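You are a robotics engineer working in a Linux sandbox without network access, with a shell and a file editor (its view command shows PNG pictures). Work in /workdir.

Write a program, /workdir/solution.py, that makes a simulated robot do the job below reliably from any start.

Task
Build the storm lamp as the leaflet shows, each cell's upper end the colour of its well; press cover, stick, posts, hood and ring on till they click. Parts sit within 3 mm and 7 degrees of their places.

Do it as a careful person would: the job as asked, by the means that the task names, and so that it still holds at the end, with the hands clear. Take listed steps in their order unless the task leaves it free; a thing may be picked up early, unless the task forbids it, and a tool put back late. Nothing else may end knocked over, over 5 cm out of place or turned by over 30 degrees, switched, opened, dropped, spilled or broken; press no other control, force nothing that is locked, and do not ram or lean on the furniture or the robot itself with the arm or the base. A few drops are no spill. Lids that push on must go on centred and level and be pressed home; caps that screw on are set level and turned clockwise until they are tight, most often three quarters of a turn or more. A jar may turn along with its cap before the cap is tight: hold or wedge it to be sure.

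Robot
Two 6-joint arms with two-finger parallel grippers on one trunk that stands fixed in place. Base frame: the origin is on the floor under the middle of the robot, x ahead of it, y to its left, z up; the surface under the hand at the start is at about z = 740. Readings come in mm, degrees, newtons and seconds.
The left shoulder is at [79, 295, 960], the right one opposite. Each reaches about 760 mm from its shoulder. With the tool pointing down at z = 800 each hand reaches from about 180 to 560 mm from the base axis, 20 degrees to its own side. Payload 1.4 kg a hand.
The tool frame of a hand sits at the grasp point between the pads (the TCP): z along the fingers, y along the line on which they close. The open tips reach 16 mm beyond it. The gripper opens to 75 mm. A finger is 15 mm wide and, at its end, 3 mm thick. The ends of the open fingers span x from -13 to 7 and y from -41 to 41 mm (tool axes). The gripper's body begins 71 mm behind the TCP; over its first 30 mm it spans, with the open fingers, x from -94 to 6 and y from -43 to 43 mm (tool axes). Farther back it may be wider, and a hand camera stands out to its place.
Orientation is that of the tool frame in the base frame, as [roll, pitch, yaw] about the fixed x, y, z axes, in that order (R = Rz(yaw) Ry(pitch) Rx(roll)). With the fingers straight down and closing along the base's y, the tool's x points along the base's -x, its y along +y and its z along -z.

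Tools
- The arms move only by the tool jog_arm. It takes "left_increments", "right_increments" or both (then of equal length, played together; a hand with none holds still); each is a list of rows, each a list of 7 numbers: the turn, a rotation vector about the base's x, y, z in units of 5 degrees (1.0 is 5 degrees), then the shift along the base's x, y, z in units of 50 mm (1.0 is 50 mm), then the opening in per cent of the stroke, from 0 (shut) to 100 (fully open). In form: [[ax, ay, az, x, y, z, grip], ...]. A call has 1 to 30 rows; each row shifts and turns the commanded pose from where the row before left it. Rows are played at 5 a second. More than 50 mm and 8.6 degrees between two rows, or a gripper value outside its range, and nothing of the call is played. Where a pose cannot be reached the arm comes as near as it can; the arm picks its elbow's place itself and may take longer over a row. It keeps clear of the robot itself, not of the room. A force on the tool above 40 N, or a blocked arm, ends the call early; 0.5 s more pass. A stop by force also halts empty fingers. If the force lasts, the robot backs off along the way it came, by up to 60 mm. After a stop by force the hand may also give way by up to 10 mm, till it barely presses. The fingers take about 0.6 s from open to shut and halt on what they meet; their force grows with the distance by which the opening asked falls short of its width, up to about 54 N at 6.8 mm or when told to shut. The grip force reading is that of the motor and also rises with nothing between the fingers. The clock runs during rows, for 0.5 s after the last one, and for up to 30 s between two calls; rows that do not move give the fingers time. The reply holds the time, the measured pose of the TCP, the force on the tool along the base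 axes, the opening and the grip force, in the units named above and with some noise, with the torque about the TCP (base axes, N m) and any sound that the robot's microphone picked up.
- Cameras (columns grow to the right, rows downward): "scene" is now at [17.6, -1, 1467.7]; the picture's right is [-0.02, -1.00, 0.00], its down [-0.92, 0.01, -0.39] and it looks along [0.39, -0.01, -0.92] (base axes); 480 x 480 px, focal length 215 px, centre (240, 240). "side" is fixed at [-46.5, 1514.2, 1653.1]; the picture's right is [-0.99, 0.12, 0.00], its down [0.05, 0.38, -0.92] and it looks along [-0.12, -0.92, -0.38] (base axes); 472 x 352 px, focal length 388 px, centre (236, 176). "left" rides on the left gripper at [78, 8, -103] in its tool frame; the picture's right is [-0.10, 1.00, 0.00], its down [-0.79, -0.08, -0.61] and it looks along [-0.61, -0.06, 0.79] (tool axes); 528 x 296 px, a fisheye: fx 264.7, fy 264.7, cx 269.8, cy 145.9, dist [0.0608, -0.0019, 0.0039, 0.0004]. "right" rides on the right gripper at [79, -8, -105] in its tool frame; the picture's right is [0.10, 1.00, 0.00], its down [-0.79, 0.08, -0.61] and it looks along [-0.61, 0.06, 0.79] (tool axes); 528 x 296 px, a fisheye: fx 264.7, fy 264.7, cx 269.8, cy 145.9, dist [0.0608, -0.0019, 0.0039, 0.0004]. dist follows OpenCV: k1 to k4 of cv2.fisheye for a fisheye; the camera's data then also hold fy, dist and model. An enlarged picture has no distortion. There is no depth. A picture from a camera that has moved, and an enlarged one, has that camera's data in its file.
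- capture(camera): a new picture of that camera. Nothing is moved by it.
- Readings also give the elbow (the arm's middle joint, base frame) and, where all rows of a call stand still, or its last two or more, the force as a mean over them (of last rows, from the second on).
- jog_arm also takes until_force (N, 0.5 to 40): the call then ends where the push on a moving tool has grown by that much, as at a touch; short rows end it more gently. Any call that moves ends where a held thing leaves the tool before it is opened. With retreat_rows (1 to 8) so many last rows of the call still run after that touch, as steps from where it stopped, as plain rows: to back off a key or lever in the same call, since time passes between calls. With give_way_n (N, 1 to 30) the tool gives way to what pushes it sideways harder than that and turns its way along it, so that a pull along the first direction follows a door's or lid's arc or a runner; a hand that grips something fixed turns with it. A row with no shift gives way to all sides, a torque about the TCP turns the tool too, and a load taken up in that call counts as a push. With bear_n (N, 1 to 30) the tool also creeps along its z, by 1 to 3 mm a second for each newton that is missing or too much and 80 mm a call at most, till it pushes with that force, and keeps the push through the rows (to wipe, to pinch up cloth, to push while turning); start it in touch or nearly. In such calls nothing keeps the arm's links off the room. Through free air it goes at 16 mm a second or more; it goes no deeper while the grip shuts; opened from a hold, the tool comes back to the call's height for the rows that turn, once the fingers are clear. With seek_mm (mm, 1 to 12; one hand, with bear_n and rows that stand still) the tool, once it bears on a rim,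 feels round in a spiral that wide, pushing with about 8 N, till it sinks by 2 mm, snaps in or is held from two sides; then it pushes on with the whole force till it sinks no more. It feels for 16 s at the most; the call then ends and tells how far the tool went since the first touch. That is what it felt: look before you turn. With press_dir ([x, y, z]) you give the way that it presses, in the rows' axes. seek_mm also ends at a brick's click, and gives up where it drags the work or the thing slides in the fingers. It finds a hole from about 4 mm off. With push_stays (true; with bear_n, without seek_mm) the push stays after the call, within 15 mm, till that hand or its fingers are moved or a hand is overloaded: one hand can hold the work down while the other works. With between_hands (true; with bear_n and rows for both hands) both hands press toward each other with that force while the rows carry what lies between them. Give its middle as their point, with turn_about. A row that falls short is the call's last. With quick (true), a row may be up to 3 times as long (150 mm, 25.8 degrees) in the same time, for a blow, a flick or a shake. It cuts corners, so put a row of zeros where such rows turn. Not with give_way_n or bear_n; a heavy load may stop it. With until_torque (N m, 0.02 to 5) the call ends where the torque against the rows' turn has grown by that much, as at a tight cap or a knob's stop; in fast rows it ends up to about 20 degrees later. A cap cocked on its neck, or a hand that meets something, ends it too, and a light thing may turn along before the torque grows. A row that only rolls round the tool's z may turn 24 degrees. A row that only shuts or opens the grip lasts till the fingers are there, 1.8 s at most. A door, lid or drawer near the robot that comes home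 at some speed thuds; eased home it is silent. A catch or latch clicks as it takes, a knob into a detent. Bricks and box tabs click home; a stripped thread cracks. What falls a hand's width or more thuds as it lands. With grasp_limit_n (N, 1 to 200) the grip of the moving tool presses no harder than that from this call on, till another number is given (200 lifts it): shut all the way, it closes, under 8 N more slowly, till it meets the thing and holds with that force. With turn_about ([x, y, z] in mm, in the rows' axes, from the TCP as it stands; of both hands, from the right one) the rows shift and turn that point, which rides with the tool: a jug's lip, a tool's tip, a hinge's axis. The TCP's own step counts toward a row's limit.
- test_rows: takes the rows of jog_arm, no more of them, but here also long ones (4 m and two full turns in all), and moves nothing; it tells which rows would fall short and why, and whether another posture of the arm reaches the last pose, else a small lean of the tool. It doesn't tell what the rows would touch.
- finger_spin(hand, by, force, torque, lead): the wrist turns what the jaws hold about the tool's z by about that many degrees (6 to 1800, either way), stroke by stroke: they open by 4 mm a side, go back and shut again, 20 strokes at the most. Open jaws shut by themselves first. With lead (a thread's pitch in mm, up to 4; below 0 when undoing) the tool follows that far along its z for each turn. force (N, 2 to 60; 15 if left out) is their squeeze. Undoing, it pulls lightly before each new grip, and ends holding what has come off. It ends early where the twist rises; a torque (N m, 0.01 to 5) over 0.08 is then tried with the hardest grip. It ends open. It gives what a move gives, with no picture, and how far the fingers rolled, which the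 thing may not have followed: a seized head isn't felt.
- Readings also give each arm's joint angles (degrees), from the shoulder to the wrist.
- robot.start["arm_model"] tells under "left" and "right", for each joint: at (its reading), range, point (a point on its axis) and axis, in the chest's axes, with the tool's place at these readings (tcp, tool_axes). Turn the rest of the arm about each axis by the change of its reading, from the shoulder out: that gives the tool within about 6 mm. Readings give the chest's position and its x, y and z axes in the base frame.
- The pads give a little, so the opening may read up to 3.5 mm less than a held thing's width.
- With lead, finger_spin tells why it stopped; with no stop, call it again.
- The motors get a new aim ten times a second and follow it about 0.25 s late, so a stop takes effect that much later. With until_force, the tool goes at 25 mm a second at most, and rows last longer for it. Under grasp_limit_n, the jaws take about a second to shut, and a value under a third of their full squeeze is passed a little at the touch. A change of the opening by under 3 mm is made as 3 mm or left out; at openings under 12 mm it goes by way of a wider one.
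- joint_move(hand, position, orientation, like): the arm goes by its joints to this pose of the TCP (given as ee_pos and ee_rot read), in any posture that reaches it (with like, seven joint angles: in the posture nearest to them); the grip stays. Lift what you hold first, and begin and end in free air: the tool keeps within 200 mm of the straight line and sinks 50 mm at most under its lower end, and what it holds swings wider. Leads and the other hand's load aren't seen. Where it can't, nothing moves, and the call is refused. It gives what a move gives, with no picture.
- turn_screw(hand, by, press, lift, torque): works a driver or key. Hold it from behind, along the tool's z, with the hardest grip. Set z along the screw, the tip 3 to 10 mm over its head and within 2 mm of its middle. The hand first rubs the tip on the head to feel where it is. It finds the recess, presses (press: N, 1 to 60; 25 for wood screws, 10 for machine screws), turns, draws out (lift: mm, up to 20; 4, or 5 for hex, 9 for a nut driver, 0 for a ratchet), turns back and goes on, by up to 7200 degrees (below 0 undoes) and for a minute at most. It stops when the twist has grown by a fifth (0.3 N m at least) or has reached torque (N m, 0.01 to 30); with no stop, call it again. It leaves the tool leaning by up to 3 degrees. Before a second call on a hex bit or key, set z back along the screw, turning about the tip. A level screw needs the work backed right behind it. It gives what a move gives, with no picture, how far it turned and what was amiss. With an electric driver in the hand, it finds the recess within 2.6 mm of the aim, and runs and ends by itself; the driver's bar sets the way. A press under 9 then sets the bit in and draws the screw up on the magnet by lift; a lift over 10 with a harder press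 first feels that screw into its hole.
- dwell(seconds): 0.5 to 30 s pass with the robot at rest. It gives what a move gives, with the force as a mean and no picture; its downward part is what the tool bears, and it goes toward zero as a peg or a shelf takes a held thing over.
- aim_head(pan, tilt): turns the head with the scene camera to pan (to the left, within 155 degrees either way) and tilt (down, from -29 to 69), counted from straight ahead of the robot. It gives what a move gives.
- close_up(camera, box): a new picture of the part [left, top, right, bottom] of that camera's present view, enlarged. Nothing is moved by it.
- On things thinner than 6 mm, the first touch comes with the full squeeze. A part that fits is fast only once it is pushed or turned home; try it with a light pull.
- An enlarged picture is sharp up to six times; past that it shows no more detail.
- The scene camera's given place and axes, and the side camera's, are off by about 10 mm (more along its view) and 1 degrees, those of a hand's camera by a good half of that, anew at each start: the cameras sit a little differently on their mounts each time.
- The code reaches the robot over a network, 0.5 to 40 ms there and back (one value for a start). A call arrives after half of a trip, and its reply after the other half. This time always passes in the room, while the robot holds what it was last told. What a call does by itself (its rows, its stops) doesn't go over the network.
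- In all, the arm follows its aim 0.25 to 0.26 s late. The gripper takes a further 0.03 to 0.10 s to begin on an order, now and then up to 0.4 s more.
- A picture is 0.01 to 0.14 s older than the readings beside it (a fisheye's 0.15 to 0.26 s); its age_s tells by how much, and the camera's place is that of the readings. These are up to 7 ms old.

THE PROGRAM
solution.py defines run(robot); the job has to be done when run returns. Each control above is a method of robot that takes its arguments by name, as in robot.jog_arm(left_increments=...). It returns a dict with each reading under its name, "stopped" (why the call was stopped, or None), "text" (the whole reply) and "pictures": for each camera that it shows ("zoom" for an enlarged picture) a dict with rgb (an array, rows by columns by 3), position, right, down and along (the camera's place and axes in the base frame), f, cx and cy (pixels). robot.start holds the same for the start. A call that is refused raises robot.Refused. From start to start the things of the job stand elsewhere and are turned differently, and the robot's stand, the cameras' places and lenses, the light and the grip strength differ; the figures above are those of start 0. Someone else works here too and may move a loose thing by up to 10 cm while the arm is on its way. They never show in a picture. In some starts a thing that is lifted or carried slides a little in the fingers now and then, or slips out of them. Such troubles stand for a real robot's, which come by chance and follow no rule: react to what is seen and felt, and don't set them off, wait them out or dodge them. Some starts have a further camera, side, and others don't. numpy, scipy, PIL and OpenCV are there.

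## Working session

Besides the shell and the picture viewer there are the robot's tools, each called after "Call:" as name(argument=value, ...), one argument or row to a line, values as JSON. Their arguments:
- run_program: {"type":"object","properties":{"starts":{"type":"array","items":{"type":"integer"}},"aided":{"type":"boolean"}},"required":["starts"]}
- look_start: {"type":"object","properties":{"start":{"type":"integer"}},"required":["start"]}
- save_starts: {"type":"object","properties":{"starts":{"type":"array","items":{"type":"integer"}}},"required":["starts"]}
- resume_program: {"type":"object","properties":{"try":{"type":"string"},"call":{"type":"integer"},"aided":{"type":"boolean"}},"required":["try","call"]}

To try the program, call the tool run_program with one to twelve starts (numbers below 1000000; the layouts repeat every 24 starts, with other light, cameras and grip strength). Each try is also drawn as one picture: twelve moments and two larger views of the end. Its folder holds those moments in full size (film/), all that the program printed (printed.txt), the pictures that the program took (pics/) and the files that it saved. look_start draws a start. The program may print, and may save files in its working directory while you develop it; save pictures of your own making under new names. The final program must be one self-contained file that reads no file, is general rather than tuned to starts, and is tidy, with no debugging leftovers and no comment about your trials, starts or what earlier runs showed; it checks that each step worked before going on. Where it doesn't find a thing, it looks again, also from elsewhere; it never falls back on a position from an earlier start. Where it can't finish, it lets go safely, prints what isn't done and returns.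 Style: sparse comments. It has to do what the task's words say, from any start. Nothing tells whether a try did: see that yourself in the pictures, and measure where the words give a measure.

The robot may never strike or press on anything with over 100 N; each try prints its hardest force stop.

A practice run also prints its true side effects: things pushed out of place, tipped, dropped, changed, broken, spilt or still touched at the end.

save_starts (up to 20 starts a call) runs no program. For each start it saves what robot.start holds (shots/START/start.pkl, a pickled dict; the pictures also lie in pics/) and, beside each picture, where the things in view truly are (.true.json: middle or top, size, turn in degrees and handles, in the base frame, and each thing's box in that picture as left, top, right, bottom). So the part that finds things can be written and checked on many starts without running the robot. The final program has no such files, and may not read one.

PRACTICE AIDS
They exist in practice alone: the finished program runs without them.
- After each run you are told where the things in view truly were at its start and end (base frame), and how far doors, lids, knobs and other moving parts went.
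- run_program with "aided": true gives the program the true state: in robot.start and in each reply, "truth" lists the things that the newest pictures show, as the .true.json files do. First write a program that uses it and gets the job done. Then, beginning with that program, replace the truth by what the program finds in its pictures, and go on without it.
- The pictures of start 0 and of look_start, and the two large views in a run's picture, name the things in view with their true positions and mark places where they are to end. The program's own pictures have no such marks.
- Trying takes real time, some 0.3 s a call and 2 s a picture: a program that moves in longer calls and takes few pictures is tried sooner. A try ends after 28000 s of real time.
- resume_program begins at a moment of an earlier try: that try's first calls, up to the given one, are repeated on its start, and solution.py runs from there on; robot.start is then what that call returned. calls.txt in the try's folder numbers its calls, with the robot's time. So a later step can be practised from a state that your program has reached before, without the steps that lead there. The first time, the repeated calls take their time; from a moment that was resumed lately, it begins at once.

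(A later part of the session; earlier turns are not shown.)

View /workdir/pics/a.png

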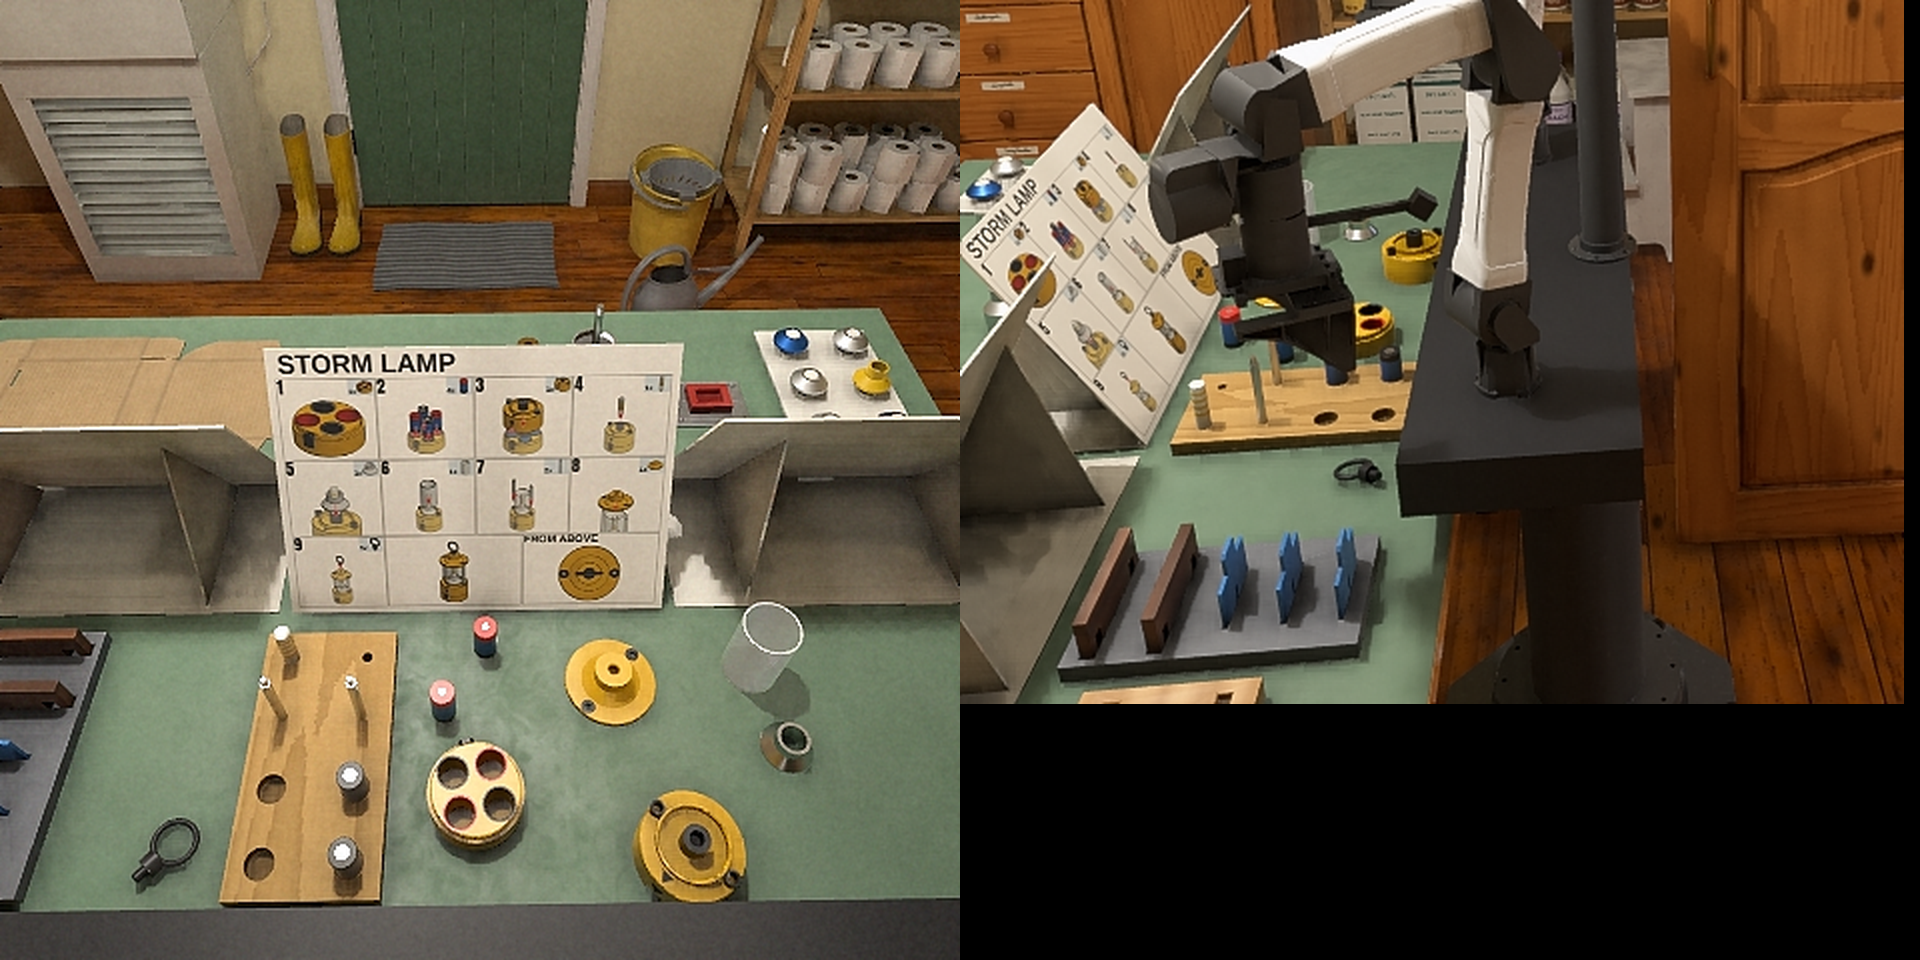

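```bash
cd /workdir; ls; ls src runs; wc -l src/*.py lib.py kin.py dev0.py
```

```text
__pycache__
dev0.py
fit0.py
g1.py
g2.py
g3.py
g4.py
g5.py
g6.py
kin.py
lib.py
mont.py
pics
runs
shots
solution.py
src
start0
runs:
003_start0
004_start0
005_start0
006_start0
007_start0
008_start3
009_start0
010_start0

src:
a_math.py
b_shape.py
d_vision.py
   90 src/a_math.py
  124 src/b_shape.py
  205 src/d_vision.py
   38 lib.py
   38 kin.py
   30 dev0.py
  525 total
```

```bash
cd /workdir; cat src/a_math.py src/b_shape.py src/d_vision.py
```

```text
import itertools

import cv2
import numpy as np
from scipy.spatial import ConvexHull
from scipy.spatial.transform import Rotation

TABLE = 740.0
UP = np.array([0.0, 0.0, 1.0])


class Trouble(Exception):
    """A step did not work."""


# ---------------------------------------------------------------- poses

def turn(vector):
    return cv2.Rodrigues(np.radians(np.asarray(vector, float)))[0]


def turn_of(R):
    return np.degrees(Rotation.from_matrix(R[:3, :3]).as_rotvec())


def pose(R=None, p=None):
    T = np.eye(4)
    if R is not None:
        T[:3, :3] = R
    if p is not None:
        T[:3, 3] = p
    return T


def at(x=0, y=0, z=0, yaw=0):
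    return pose(turn([0, 0, yaw]), [x, y, z])


def inv(T):
    return pose(T[:3, :3].T, -T[:3, :3].T @ T[:3, 3])


def apply(T, points):
    return np.asarray(points, float) @ T[:3, :3].T + T[:3, 3]


def nudge(T, d):
    return T @ pose(turn(d[3:]), d[:3])


def gap(A, B):
    """The nudge that takes pose A to pose B."""
    D = inv(A) @ B
    return np.r_[D[:3, 3], turn_of(D)]


def norm(v):
    return float(np.linalg.norm(v))


def unit(v):
    return v / (np.linalg.norm(v, axis=-1, keepdims=True) + 1e-12)


def wrap(angle, period=360):
    return (angle + period / 2) % period - period / 2


def yaw_of(T):
    return np.degrees(np.arctan2(T[1, 0], T[0, 0]))


def tilt_of(T):
    return np.degrees(np.arccos(np.clip(T[2, 2], -1, 1)))


def swing(a, b):
    """The shortest rotation that takes direction a to direction b."""
    a, b = unit(np.asarray(a, float)), unit(np.asarray(b, float))
    axis = np.cross(a, b)
    return turn(unit(axis) * np.degrees(np.arctan2(norm(axis), a @ b)))


def hand_axes(yaw, lean=0):
    """Fingers down, camera looking along yaw, the tips leaning that way by lean."""
    return turn([0, 0, yaw]) @ turn([0, -lean, 0]) @ np.diag([-1.0, 1.0, -1.0])


def step(x):
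    return 0.5 + 0.5 * np.tanh(x)


# ---------------------------------------------------------------- shapes

STUFF = {"-": 0, "Y": 1, "K": 2, "R": 3, "B": 4, "W": 5}


class Shape:
    """Turned solids (x, y, outline), convex blocks (colour, corners) and a hoop.

    An outline runs r, z, colour, r, z, ...: Yellow, blacK, Red, Blue, White or
    any (-), with a dot after the colour where the next corner shows no edge.
    """

    def __init__(self, turned=(), blocks=(), hoop=None, clear=False):
        self.hoop, self.clear = hoop, clear
        cones, stuff, self.rims, self.lines, self.blocks = [], [], [], [], []
        for x, y, outline in turned:
            r, z, colours = outline[0::3], outline[1::3], outline[2::3]
            first, last = len(cones), len(cones) + len(colours) - 1
            for i, colour in enumerate(colours):
                cones.append((x, y, r[i], z[i], r[i + 1], z[i + 1]))
                stuff.append(STUFF[colour[0]])
            for i in range(len(r)):
                if r[i] > 0 and not (i and colours[i - 1].endswith(".")):
                    self.rims.append((x, y, r[i], z[i], max(first, first + i - 1), min(last, first + i)))
        self.cones = np.array(cones, float).reshape(-1, 6)
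        reach = [(x + s * r, y + s * r, z) for x, y, *ends in cones
                 for r, z in (ends[:2], ends[2:]) for s in (-1, 1)]
        for colour, corners in blocks:
            corners = np.array(corners, float)
            planes = np.unique(ConvexHull(corners).equations.round(4), axis=0)
            touch = np.abs(corners @ planes[:, :3].T + planes[:, 3]) < 0.03
            for i, j in itertools.combinations(range(len(corners)), 2):
                faces = np.flatnonzero(touch[i] & touch[j]) + len(stuff)
                if len(faces) > 1:
                    self.lines.append((corners[i], corners[j], faces[0], faces[1]))
            self.blocks.append((planes, len(stuff)))
            stuff += [STUFF[colour]] * len(planes)
            reach += list(corners)
        if hoop:
            height, radius, _ = hoop
            a = np.arange(96) * np.pi / 48
            self.beads = np.c_[radius * np.cos(a), 0 * a, height + radius * np.sin(a)]
            stuff.append(STUFF["K"])
            reach += list(self.beads)
        self.stuff = np.array(stuff + [0])
        low, high = np.min(reach, axis=0), np.max(reach, axis=0)
        self.middle, self.size = (low + high) / 2, norm(high - low) / 2
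        self.radius = max(high[:2] - low[:2]) / 2

    def outline(self, eye, spacing):
        """Points on all edges and contours: place, tangent, the faces on both sides."""
        rows = []

        def add(points, tangents, a, b):
            rows.append(np.column_stack([points, np.broadcast_to(tangents, points.shape),
                                         np.full(len(points), a), np.full(len(points), b)]))

        def line(A, B, a, b):
            n = max(1, round(norm(B - A) / spacing))
            add(A + (np.arange(n)[:, None] + 0.5) / n * (B - A), unit(B - A), a, b)

        for x, y, r, z, a, b in self.rims:
            n = max(8, int(2 * np.pi * r / spacing))
            t = (np.arange(n) + 0.5) * 2 * np.pi / n
            add(np.c_[x + r * np.cos(t), y + r * np.sin(t), np.full(n, z)],
                np.c_[-np.sin(t), np.cos(t), 0 * t], a, b)
        for face, (x, y, r0, z0, r1, z1) in enumerate(self.cones):
            if z1 - z0 < 2.5:
                continue
            k = (r0 + (r1 - r0) / (z1 - z0) * (eye[2] - z0)) / (np.hypot(eye[0] - x, eye[1] - y) + 1e-6)
            if abs(k) < 1:
                for t in np.arctan2(eye[1] - y, eye[0] - x) + np.array([1, -1]) * np.arccos(k):
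                    c, s = np.cos(t), np.sin(t)
                    line(np.array([x + r0 * c, y + r0 * s, z0]), np.array([x + r1 * c, y + r1 * s, z1]), face, face)
        for A, B, a, b in self.lines:
            line(A, B, a, b)
        if self.hoop:
            height, radius, wire = self.hoop
            beads = self.beads[::max(1, round(spacing * 48 / np.pi / radius))]
            along = unit(np.cross(beads - height * UP, [0, 1, 0]))
            for s in (-wire, wire):
                add(beads + s * unit(np.cross(along, beads - eye)), along, len(self.stuff) - 2, len(self.stuff) - 2)
        rows = np.vstack(rows)
        return rows[:, :3], rows[:, 3:6], rows[:, 6:].astype(int)

    def cast(self, eye, rays):
        """Depth and face of the first hit of each ray."""
        depth, face = np.full(len(rays), np.inf), np.full(len(rays), -1)
        near = np.linalg.norm(np.cross(rays, self.middle - eye), axis=1) < self.size + 4
        rays = rays[near]
        hits = np.full((len(rays), len(self.stuff)), np.inf)
        dx, dy, dz = rays[:, :1], rays[:, 1:2], rays[:, 2:]
        x, y, r0, z0, r1, z1 = self.cones.T
        x, y, z = eye[0] - x, eye[1] - y, eye[2] - z0
        flat = z1 == z0
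        height = np.where(flat, 1, z1 - z0)
        slope = (r1 - r0) / height
        with np.errstate(all="ignore"):
            t = -z / dz
            r = np.hypot(x + t * dx, y + t * dy)
            first = np.where(flat & (t > 0) & (r >= np.minimum(r0, r1)) & (r <= np.maximum(r0, r1)), t, np.inf)
            r = r0 + slope * z
            a, b = dx * dx + dy * dy - (slope * dz) ** 2, x * dx + y * dy - r * slope * dz
            root = np.sqrt(b * b - a * (x * x + y * y - r * r))
            for t in ((root - b) / a, (-root - b) / a):
                s = (z + t * dz) / height
                first = np.where(~flat & (t > 0) & (s >= 0) & (s <= 1) & (t < first), t, first)
            hits[:, :len(self.cones)] = first
            for planes, start in self.blocks:
                rate = rays @ planes[:, :3].T + 1e-12
                t = -(planes[:, :3] @ eye + planes[:, 3]) / rate
                enter = np.where(rate < 0, t, -np.inf)
                t_in = enter.max(1)
                ok = np.flatnonzero((t_in < np.where(rate > 0, t, np.inf).min(1)) & (t_in > 0))
                hits[ok, start + enter.argmax(1)[ok]] = t_in[ok]
            if self.hoop:
                b = rays @ (self.beads - eye).T
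                inside = b * b - ((self.beads - eye) ** 2).sum(1) + self.hoop[2] ** 2
                hits[:, -2] = np.where(inside > 0, b - np.sqrt(inside), np.inf).min(1)
        depth[near] = hits.min(1)
        face[near] = np.where(np.isfinite(depth[near]), hits.argmin(1), -1)
        return depth, face


# ---------------------------------------------------------------- pictures

class Picture:
    """A picture with its lens. Poses here are in the camera's frame."""

    def __init__(self, data, balance=(1, 1, 1)):
        self.rgb, self.f, self.dist = data["rgb"], data["f"], data.get("dist")
        self.centre = np.array([data["cx"], data["cy"]]) - 0.5
        self.limit = np.array(self.rgb.shape[1::-1]) - 1
        axes = np.array([data["right"], data["down"], data["along"]]).T
        self.read = pose(Rotation.from_matrix(axes).as_matrix(), data["position"])
        smooth = cv2.GaussianBlur(self.rgb.astype(np.float32), (0, 0), 0.7) * np.float32(balance)
        self.tone = 16 * np.sqrt(smooth + 8)
        r, g, b = cv2.split(smooth)
        top = smooth.max(2)
        v = top + 15
        red = step(((r - g) / v - 0.2) / 0.1) * step((0.16 - (g - b) / v) / 0.08)
        yellow = step((r - 0.92 * g) / v / 0.07) * step(((g - b) / v - 0.17) / 0.15)
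        black = step((0.17 - (top - smooth.min(2)) / v) / 0.12) * step((120 - top) / 70)
        blue = step(((b - r) / v - 0.12) / 0.12)
        white = step((smooth.min(2) - 150) / 70)
        self.kinds = np.dstack([0 * r, yellow, black, red, blue, white])
        self.green = step(((g - np.maximum(r, b)) / v - 0.06) / 0.04)
        self.maps = {}

    def pixel(self, P):
        if self.dist is None:
            return self.centre + self.f * P[..., :2] / np.maximum(P[..., 2:], 1e-3)
        r = np.hypot(P[..., 0], P[..., 1]) + 1e-9
        t = np.arctan2(r, P[..., 2])
        return self.centre + (self.f * t * np.polyval([*self.dist[::-1], 1], t * t) / r)[..., None] * P[..., :2]

    def ray(self, u):
        d = (np.asarray(u, float) - self.centre) / self.f
        if self.dist is None:
            return unit(np.concatenate([d, np.ones_like(d[..., :1])], -1))
        r = np.linalg.norm(d, axis=-1, keepdims=True) + 1e-9
        t = r
        for _ in range(6):
            t = r / np.polyval([*self.dist[::-1], 1], t * t)
        return np.concatenate([d / r * np.sin(t), np.cos(t)], -1)

    def shows(self, u, margin=2):
        return ((u >= margin) & (u <= self.limit - margin)).all(-1)

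    def edge_map(self, direction, one, other):
        """At half size: how well each place suits an edge from one colour to another."""
        if not self.maps:
            half = cv2.resize(self.tone, None, fx=0.5, fy=0.5, interpolation=cv2.INTER_AREA)
            self.maps["slopes"] = cv2.Sobel(half, -1, 1, 0) / 8, cv2.Sobel(half, -1, 0, 1) / 8
            self.maps["kinds"] = self.kinds[::2, ::2]
        key = direction, one, other
        if key not in self.maps:
            c, s = np.float32(np.cos(direction * np.pi / 8)), np.float32(np.sin(direction * np.pi / 8))
            if direction % 8 not in self.maps:
                gx, gy = self.maps["slopes"]
                g = np.linalg.norm(gx * c + gy * s, axis=2) - np.linalg.norm(gy * c - gx * s, axis=2)
                g = np.maximum(g - 0.3, 0)
                self.maps[direction % 8] = g / (g + 4)
            shift = round(1.6 * s), round(1.6 * c)
            sides = [np.roll(self.maps["kinds"][..., k], (sign * shift[0], sign * shift[1]), (0, 1))
                     for sign in (1, -1) for k in (one, other)]
            self.maps[key] = cv2.GaussianBlur(self.maps[direction % 8] * suits(*sides, one == other, one == 0), (0, 0), 0.9)
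        return self.maps[key]


def suits(a_before, b_before, a_after, b_after, same, unknown):
    """How well the colours on both sides agree with an edge from a to b."""
    crease = np.where(unknown, 0.6, 0.2 + 0.45 * np.minimum(a_before, a_after))
    border = 0.1 + 0.9 * step(3 * (a_before - b_before - a_after + b_after) - 0.1)
    return np.where(same, crease, border).astype(np.float32)


class Edges:
    """The edges of a shape that a picture should show when the shape is at T."""

    def __init__(self, pic, shape, T, others=(), spacing=6):
        eye = inv(T)[:3, 3]
        mm = norm(shape.middle - eye) / pic.f
        P, along, faces = shape.outline(eye, spacing * mm)
        u = pic.pixel(apply(T, P))
        ok = pic.shows(u) & (apply(T, P)[:, 2] > 20)
        self.framed = ok.mean()
        P, along, faces, u = P[ok], along[ok], faces[ok], u[ok]
        side = unit(np.cross(P - eye, along)) * min(0.3, mm)
        rays = unit(np.vstack([P - side, P + side]) - eye)
        depth, face = shape.cast(eye, rays)
        stuff = shape.stuff[face]
        free = face[:len(P)] != face[len(P):]
        for other, S in others:
            if not other.clear:
                D = inv(S) @ T
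                d, f = other.cast(apply(D, eye), rays @ D[:3, :3].T)
                front = d < depth - 0.2
                depth[front], face[front], stuff[front] = d[front], -2, other.stuff[f[front]]
        depth, face, stuff = depth.reshape(2, -1), face.reshape(2, -1), stuff.reshape(2, -1)
        own = (face == faces[:, 0]) | (face == faces[:, 1])
        ok = own.any(0) & (face[0] != face[1]) & (own | (depth > np.linalg.norm(P - eye, axis=1) - 2)).all(0)
        self.bare = ok.sum() / max(1, free.sum())
        self.T, self.P, self.u, self.stuff, self.mm = T, P[ok], u[ok], stuff[:, ok], mm
        self.contour = (own[0].astype(int) - own[1])[ok]
        t = unit(pic.pixel(apply(T, self.P + 0.1 * along[ok])) - self.u)
        n = np.c_[-t[:, 1], t[:, 0]]
        self.n = n * np.sign(((pic.pixel(apply(T, self.P + side[ok])) - self.u) * n).sum(1))[:, None]
        self.pic = pic

    def rates(self):
        """Pixels across each edge for each of the six nudges."""
        moved = [self.pic.pixel(apply(nudge(self.T, 0.01 * e), self.P)) for e in np.eye(6)]
        return np.stack([((u - self.u) * self.n).sum(1) * 100 for u in moved], 1)

    def across(self, image, offsets, aside=0):
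        q = self.u + aside * self.n[:, ::-1] * [1, -1]
        q = (q[:, None] + offsets[None, :, None] * self.n[:, None]).astype(np.float32)
        return cv2.remap(image, q[..., 0], q[..., 1], cv2.INTER_LINEAR, borderMode=cv2.BORDER_REPLICATE)

    def steps(self, reach, most):
        """The clearest steps of colour across each edge: offset in pixels and worth."""
        s = np.arange(-reach - 3, reach + 3.01, 0.5)
        tone = sum(self.across(self.pic.tone, s, aside) for aside in (-1.5, 0, 1.5)) / 3
        g = np.linalg.norm(tone[:, 2:] - tone[:, :-2], axis=2)
        before, mid, after = g[:, 4:-6], g[:, 5:-5], g[:, 6:-4]
        offset = s[6:-6] + 0.25 * (before - after) / np.minimum(before + after - 2 * mid, -1e-6)
        kinds, rows = self.across(self.pic.kinds, s), np.arange(len(self.u))
        a, b = kinds[rows, :, self.stuff[0]], kinds[rows, :, self.stuff[1]]
        worth = suits(a[:, 1:-11], b[:, 1:-11], a[:, 11:-1], b[:, 11:-1],
                      (self.stuff[0] == self.stuff[1])[:, None], (self.stuff[0] == 0)[:, None])
        sharp = np.maximum(mid - np.minimum(g[:, :-10], g[:, 10:]) - 0.8, 0)
        worth = worth * ((mid > before) & (mid >= after)) * sharp / (sharp + 4)
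        best = np.argsort(-worth, axis=1)[:, :most]
        worth = np.take_along_axis(worth, best, 1)
        return np.where(worth > 0, np.take_along_axis(offset, best, 1), 99), worth

    def slide(self, reach):
        """The score of the edges at each shift, in steps of two pixels."""
        n = int(reach / 2) + 1
        total = np.zeros((2 * n + 1, 2 * n + 1), np.float32)
        bins = np.round(np.arctan2(self.n[:, 1], self.n[:, 0]) * 8 / np.pi).astype(int) % 16
        for (x, y), direction, one, other in zip(np.round((self.u - 0.5) / 2).astype(int), bins, *self.stuff):
            x0, y0 = max(0, x - n), max(0, y - n)
            part = self.pic.edge_map(direction, one, other)[y0:y + n + 1, x0:x + n + 1]
            total[y0 - y + n:, x0 - x + n:][:part.shape[0], :part.shape[1]] += part
        return total / max(len(self.u), 12)


class Sight:
    """A fitted pose, how well it agrees with the picture, and its information matrix."""

    def __init__(self, T, score=0.0, info=None, count=0):
        self.T, self.score, self.count = T, score, count
        self.info = np.zeros((6, 6)) if info is None else info


def settle(edges, prior, spread, starts):
    """Robust linear fit of the edges from many starts; prior is (nudge, information)."""
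    J = edges.rates()
    centre, stiff = prior
    offset, worth = edges.steps(int(np.clip(3 * spread + 2, 3, 30)), 6 if spread > 2 else 3)
    tries = np.random.default_rng(0).multivariate_normal(np.zeros(6), np.linalg.inv(stiff), starts)
    tries *= np.minimum(1, 1.5 * spread / (np.sqrt(((tries @ J.T) ** 2).mean(1)) + 1e-9))[:, None]
    tries[0] = 0
    JJ = (J[:, :, None] * J[:, None, :]).reshape(len(J), 36)
    for width in np.geomspace(max(0.9, spread / 2), 0.8, 9):
        pull = worth * np.exp(-0.5 * ((offset - (tries @ J.T)[..., None]) / width) ** 2)
        pick = pull.argmax(2)
        aim, pull = offset[np.arange(len(J)), pick], pull.max(2)
        weight = pull / width ** 2 / 4
        tries = np.linalg.solve((weight @ JJ).reshape(-1, 6, 6) + stiff,
                                ((weight * aim) @ J + stiff @ centre)[..., None])[..., 0]
    merit = pull.sum(1) / 4 - 0.5 * (((tries - centre) @ stiff) * (tries - centre)).sum(1)
    best = merit.argmax()
    # Blur and glare widen or narrow a contour, so its width says little about depth.
    G = np.c_[J, edges.contour]
    info = G.T @ (pull[best][:, None] * G) / 2 + np.diag([0] * 6 + [8])
    info = info[:6, :6] - np.outer(info[6, :6], info[6, :6]) / info[6, 6]
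    return Sight(nudge(edges.T, tries[best]), pull[best].sum() / max(len(J), 12), info, len(J))


def refine(pic, shape, T, sigma, others=(), spread=4.0):
    """Fit a shape that is within a few pixels of T; sigma is its freedom in mm and degrees."""
    stiff = sigma if np.ndim(sigma) == 2 else np.diag(1 / np.square(np.asarray(sigma, float)))
    sight = Sight(T)
    for width, starts, spacing in ((spread, 40, 8), (min(spread, 2), 16, 6), (1, 1, 5)):
        edges = Edges(pic, shape, sight.T, others, spacing)
        if len(edges.u) < 8:
            return Sight(T)
        sight = settle(edges, (gap(sight.T, T), stiff), width, starts)
    return sight


def search(pic, shape, guesses, reach, others=(), keep=1):
    """Slide each guessed pose over the picture by up to reach mm; the best few (score, pose)."""
    found = []
    for T in guesses:
        edges = Edges(pic, shape, T, others, 8)
        scores = edges.slide(reach / edges.mm)
        n, middle = len(scores) // 2, apply(T, shape.middle)
        for _ in range(keep):
            y, x = np.unravel_index(scores.argmax(), scores.shape)
            ray = pic.ray(pic.pixel(middle) + 2 * np.array([x - n, y - n]))
            found.append((float(scores[y, x]), pose(T[:3, :3], T[:3, 3] + ray * norm(middle) - middle)))
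            cv2.circle(scores, (int(x), int(y)), 4, -1, -1)
    return sorted(found, key=lambda f: -f[0])[:keep]
```

```bash
cd /workdir; cat lib.py kin.py dev0.py solution.py; cat g5.py | head -120
```

```text
import glob,pickle,sys,time,os
_src=''.join(open(f).read() for f in sorted(glob.glob('/workdir/src/*.py')))
open('/tmp/_lamp_%d.py'%os.getuid(),'w').write(_src)
exec(compile(_src,'/tmp/_lamp_%d.py'%os.getuid(),'exec'))
from PIL import Image
np.set_printoptions(precision=2,suppress=True,linewidth=160)
def draw(pic,items,z=2,others=(),im=None,spacing=7):
    if im is None: im=cv2.resize(pic.rgb,None,fx=z,fy=z,interpolation=cv2.INTER_CUBIC)
    for k,(M,T) in enumerate(items):
        e=Edges(pic,M,T,[o for o in list(items)+list(others) if o[1] is not T],spacing)
        for u in (e.u+.5)*z-.5: cv2.circle(im,tuple(np.round(u*16).astype(int)),int(10+5*z),[(255,0,255),(0,255,255),(255,80,0),(0,0,255)][k%4],-1,cv2.LINE_AA,4)
    return im
def save(ims,name='pics/a.png',cols=3):
    h=max(i.shape[0] for i in ims);w=max(i.shape[1] for i in ims)
    M=np.zeros((h*((len(ims)+cols-1)//cols),w*min(cols,len(ims)),3),np.uint8)
    for k,i in enumerate(ims): M[k//cols*h:k//cols*h+i.shape[0],k%cols*w:k%cols*w+i.shape[1]]=i
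    Image.fromarray(M).save('/workdir/'+name)
def bundle(build,par,free,views,Ls=(3,2.5,2,1.5,1.2,1,1,1),pw=None):
    par=dict(par); Ts=[v[1] for v in views]; N=len(free)+6*len(views)
    for L in Ls:
        Js=[];Os=[];Ws=[]; M=build(par); Ms=[(build({**par,k:par[k]+1e-3}),build({**par,k:par[k]-1e-3})) for k in free]
        for i,v in enumerate(views):
            pic=v[0]; T=Ts[i]; e=Edges(pic,M,T,v[2] if len(v)>2 else (),4); eye=inv(T)[:3,3]
            J=np.zeros((len(e.u),N)); J[:,len(free)+6*i:][:,:6]=e.rates()
            from scipy.spatial import cKDTree
            for j,Mk in enumerate(Ms):
                for sg,M2 in zip((1,-1),Mk):
                    P2=M2.outline(eye,4*e.mm)[0]; d,ix=cKDTree(P2).query(e.P)
                    col=((pic.pixel(apply(T,P2[ix]))-e.u)*e.n).sum(1)*1e3*sg
                    J[d<.01,j]=col[d<.01]
            o,w=e.steps(int(3*L+2),4); Js.append(J);Os.append(o);Ws.append(w)
        J=np.vstack(Js);o=np.vstack(Os);w=np.vstack(Ws);d=np.zeros(N)
        for _ in range(8):
            pull=w*np.exp(-.5*((o-(J@d)[:,None])/L)**2); aim=o[np.arange(len(o)),pull.argmax(1)]; W=pull.max(1)
            d=np.linalg.solve(J.T@(W[:,None]*J)+np.diag(np.r_[np.full(len(free),3.),np.tile(pw or [.3]*6,len(views))]),J.T@(W*aim))
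        for j,k in enumerate(free): par[k]+=d[j]
        Ts=[nudge(T,d[len(free)+6*i:][:6]) for i,T in enumerate(Ts)]
    return par,Ts,W.mean()
import numpy as np
from scipy.spatial.transform import Rotation as Rot
def rv(v): return Rot.from_rotvec(np.radians(v)).as_matrix()
def vr(R): return np.degrees(Rot.from_matrix(R).as_rotvec())
def rpy(a): return Rot.from_euler('xyz',a,degrees=True).as_matrix()
def Rz(a): return rv([0,0,a])
DOWN=np.diag([-1.,1,-1])
def tool(yaw=0,pitch=0,roll=0):
    # yaw: heading of tool -x; pitch>0 leans the fingers outward (away from the camera side)
    return Rz(yaw)@rv([0,-pitch,0])@rv([roll,0,0])@DOWN
class Model:
    def __init__(s,start,side):
        m=start['arm_model'][side]; k=[0,1,3,4,5,6]
        s.at=np.array(m['at'])[k]; s.rng=np.array(m['range'])[k]
        c=np.array(start['chest position'])
        s.pt=np.array(m['point'])[k]+c; s.ax=np.array(m['axis'])[k]; s.ax/=np.linalg.norm(s.ax,axis=1)[:,None]
        s.p=np.array(m['tcp'])+c; s.R=Rot.from_matrix(np.array(m['tool_axes']).T).as_matrix()
    def fk(s,q,jac=False):
        R=np.eye(3); t=np.zeros(3); A=[];P=[]
        for i in range(6):
            A.append(R@s.ax[i]); P.append(R@s.pt[i]+t)
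            r=rv(s.ax[i]*(q[i]-s.at[i]))
            t=t+R@(s.pt[i]-r@s.pt[i]); R=R@r
        p=R@s.p+t
        if jac:
            A=np.array(A);P=np.array(P)
            return p,R@s.R,np.vstack([np.cross(A,p-P).T*np.pi/180,A.T]),P
        return p,R@s.R
    def ik(s,p,R,q=None):
        q=s.at.copy() if q is None else np.array(q,float)
        for _ in range(60):
            p0,R0,J,_=s.fk(q,True)
            e=np.r_[p-p0,vr(R@R0.T)*3]; J=J*np.array([1,1,1,3,3,3])[:,None]
            if np.abs(e).max()<.05: break
            d=np.linalg.solve(J.T@J+.02*np.eye(6),J.T@e)
            d*=min(1,20/np.abs(d).max())
            q=np.clip(q+d,s.rng[:,0],s.rng[:,1])
        return q,np.linalg.norm(e)
import numpy as np, pickle, sys, os, time
from kin import *
np.set_printoptions(precision=2,suppress=True,linewidth=150)
class Dev:
    def __init__(s,robot):
        s.r=robot; st=robot.start; s.last=st
        s.m={h:Model(st,h) for h in ('left','right')}
        s.cmd={h:[np.array(st[h+'_ee_pos']),rpy(st[h+'_ee_rot'])] for h in ('left','right')}
        s.grip={'left':100,'right':100}; s.log=[]
    def go(s,h,p,R,step=25,hold=2,say=False,**kw):
        p=np.array(p,float)
        dp=p-s.cmd[h][0]; dr=vr(R@s.cmd[h][1].T)
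        n=int(max(1,np.ceil(np.linalg.norm(dp)/step),np.ceil(np.linalg.norm(dr)/6)))
        rows=[list(dr/n/5)+list(dp/n/50)+[s.grip[h]]]*n+[[0]*6+[s.grip[h]]]*hold
        r=s.r.jog_arm(**{h+'_increments':rows},**kw); s.last=r
        s.cmd[h]=[p,R]
        if say or r['stopped'] or 'reach' in r['text']: print(h,p,'err',np.array(r[h+'_ee_pos'])-p,vr(rpy(r[h+'_ee_rot'])@R.T),r[h+'_contact_force'],r['stopped'],[l for l in r['text'].split('\n') if 'reach' in l])
        return r
    def q(s,h): return np.array(s.last[h+'_joint angles'])[[0,1,3,4,5,6]]
    def snap(s,h,name,pt=None,rad=50):
        r=s.r.capture(camera=h); c=r['pictures'][h]
        s.log.append((name,h,'wide',c,s.last,r.get('truth')))
        if pt is None: return
        d=np.array(pt)-c['position']; v=np.array([d@c['right'],d@c['down'],d@c['along']])
        th=np.arctan2(np.hypot(*v[:2]),v[2]); u=np.array([c['cx'],c['cy']])+c['f']*th*(1+.06*th*th)*v[:2]/np.hypot(*v[:2])
        w=max(44,c['f']*rad/np.linalg.norm(d))
        u=np.clip(u,[w,w],[528-w,296-w])
        r=s.r.close_up(camera=h,box=[int(u[0]-w),int(u[1]-w),int(u[0]+w),int(u[1]+w)])
        s.log.append((name,h,'zoom',r['pictures']['zoom'],s.last,r.get('truth')))
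    def save(s): pickle.dump(s.log,open('log.pkl','wb'))
import sys; sys.path.insert(0,'/workdir')
from dev0 import *
def run(robot):
    D=Dev(robot)
    D.go('left',[200,420,1000],tool(20)); D.go('right',[200,-420,1000],tool(-20))
    r=robot.aim_head(pan=0,tilt=50)
    for cam,box in (('scene',[100,100,380,380]),('side',[0,140,210,350])):
        try:
            r=robot.close_up(camera=cam,box=box); D.log.append((cam,'','zoom',r['pictures']['zoom'],None,r['truth']))
        except Exception as e: print(e)
    for t in r['truth']['things'] if isinstance(r['truth'],dict) else r['truth']:
        if 'lamp' not in t['name'] or 'leaf' in t['name']: print(t)
    for rows in ([[0,0,0,-1,-1,-1,100]]*4,[[0,0,0,0,0,-1,100]]*5,[[0,0,0,0,0,-4,100]]):
        r=robot.test_rows(left_increments=rows); print({k:v for k,v in r.items() if k not in('truth','pictures')})
    D.save()
from g4 import *
import g3
def cover(p):
    zt=p['zt']
    S=[(0,0,(0,0,'Y',46,0,'Y',46,p['z0'],'Y',p['r1'],zt,'Y',p['ro'],zt,'Y',p['ro'],p['zr'],'Y',p['ri'],p['zr'],'Y',p['rj'],p['zj'],'Y',p['rj'],zt,'Y',p['rs'],zt,'K',p['rs'],60,'K',p['rh'],60,'K',p['rb'],p['zb'],'K.',p['rb'],45))]
    for x in (1,-1): S.append((x*p['w'],0,(p['pr'],zt,'K',p['pr'],p['pz'],'K',p['ph'],p['pz'],'K',p['pb'],p['pzb'],'K.',p['pb'],zt)))
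    tri=[(x,y,z) for x,y in ((0,-p['t0']),(p['tw'],-p['t1']),(-p['tw'],-p['t1'])) for z in (zt-1,zt+.1)]
    return Shape(S,[('K',tri)])
def base2(p):
    S=[(0,0,(0,0,'Y',46,0,'Y',46,p['zs'],'Y',p['r2'],p['zs'],'Y',p['r2'],p['zc'],'Y',p['r3'],p['zt'],'Y',0,p['zt']))]
    for x in (1,-1):
        for y in (1,-1):
            c='R' if x*y<0 else 'K'
            S.append((x*p['w'],y*p['w'],(p['ro'],p['zt']+.05,c,p['ri'],p['zt']+.05,'-',0,p['zt']+.05)))
    key=[(s*x,-y,z) for s in (1,-1) for y in (p['ky0'],p['ky1']) for x,z in ((p['kw'],p['kz0']),(p['kw'],p['kz1']),(p['kt'],p['kz2']))]
    return Shape(S,[('K',key)])
if __name__=='__main__':
    P0=pics('base')[:2]
    g3.log[:]=pickle.load(open('runs/008_start3/log.pkl','rb'))
    a=run('cover',cover,dict(z0=37,r1=45,zt=38,ro=32,zr=45,ri=30,rj=29.3,zj=44,rs=11,rh=6.6,rb=5.1,zb=58.5,w=39.5,pr=6.5,pz=50,ph=4.6,pb=3.4,pzb=48.8,t0=44,t1=35,tw=6),at(292,-368,740,-61),yaws=(0,-4,4),z=1,P=pics('cover')[:5])
    par=dict(zs=25.2,r2=42.7,zc=31.5,r3=41.3,zt=33.4,w=18.5,ro=16,ri=14.2,ky0=43,ky1=48,kw=8,kz0=10,kz1=30,kt=4,kz2=34)
    a+=run('key',base2,par,at(275,-161,740,-75),yaws=(0,-4,4),z=1)
    save(a,cols=3)
```

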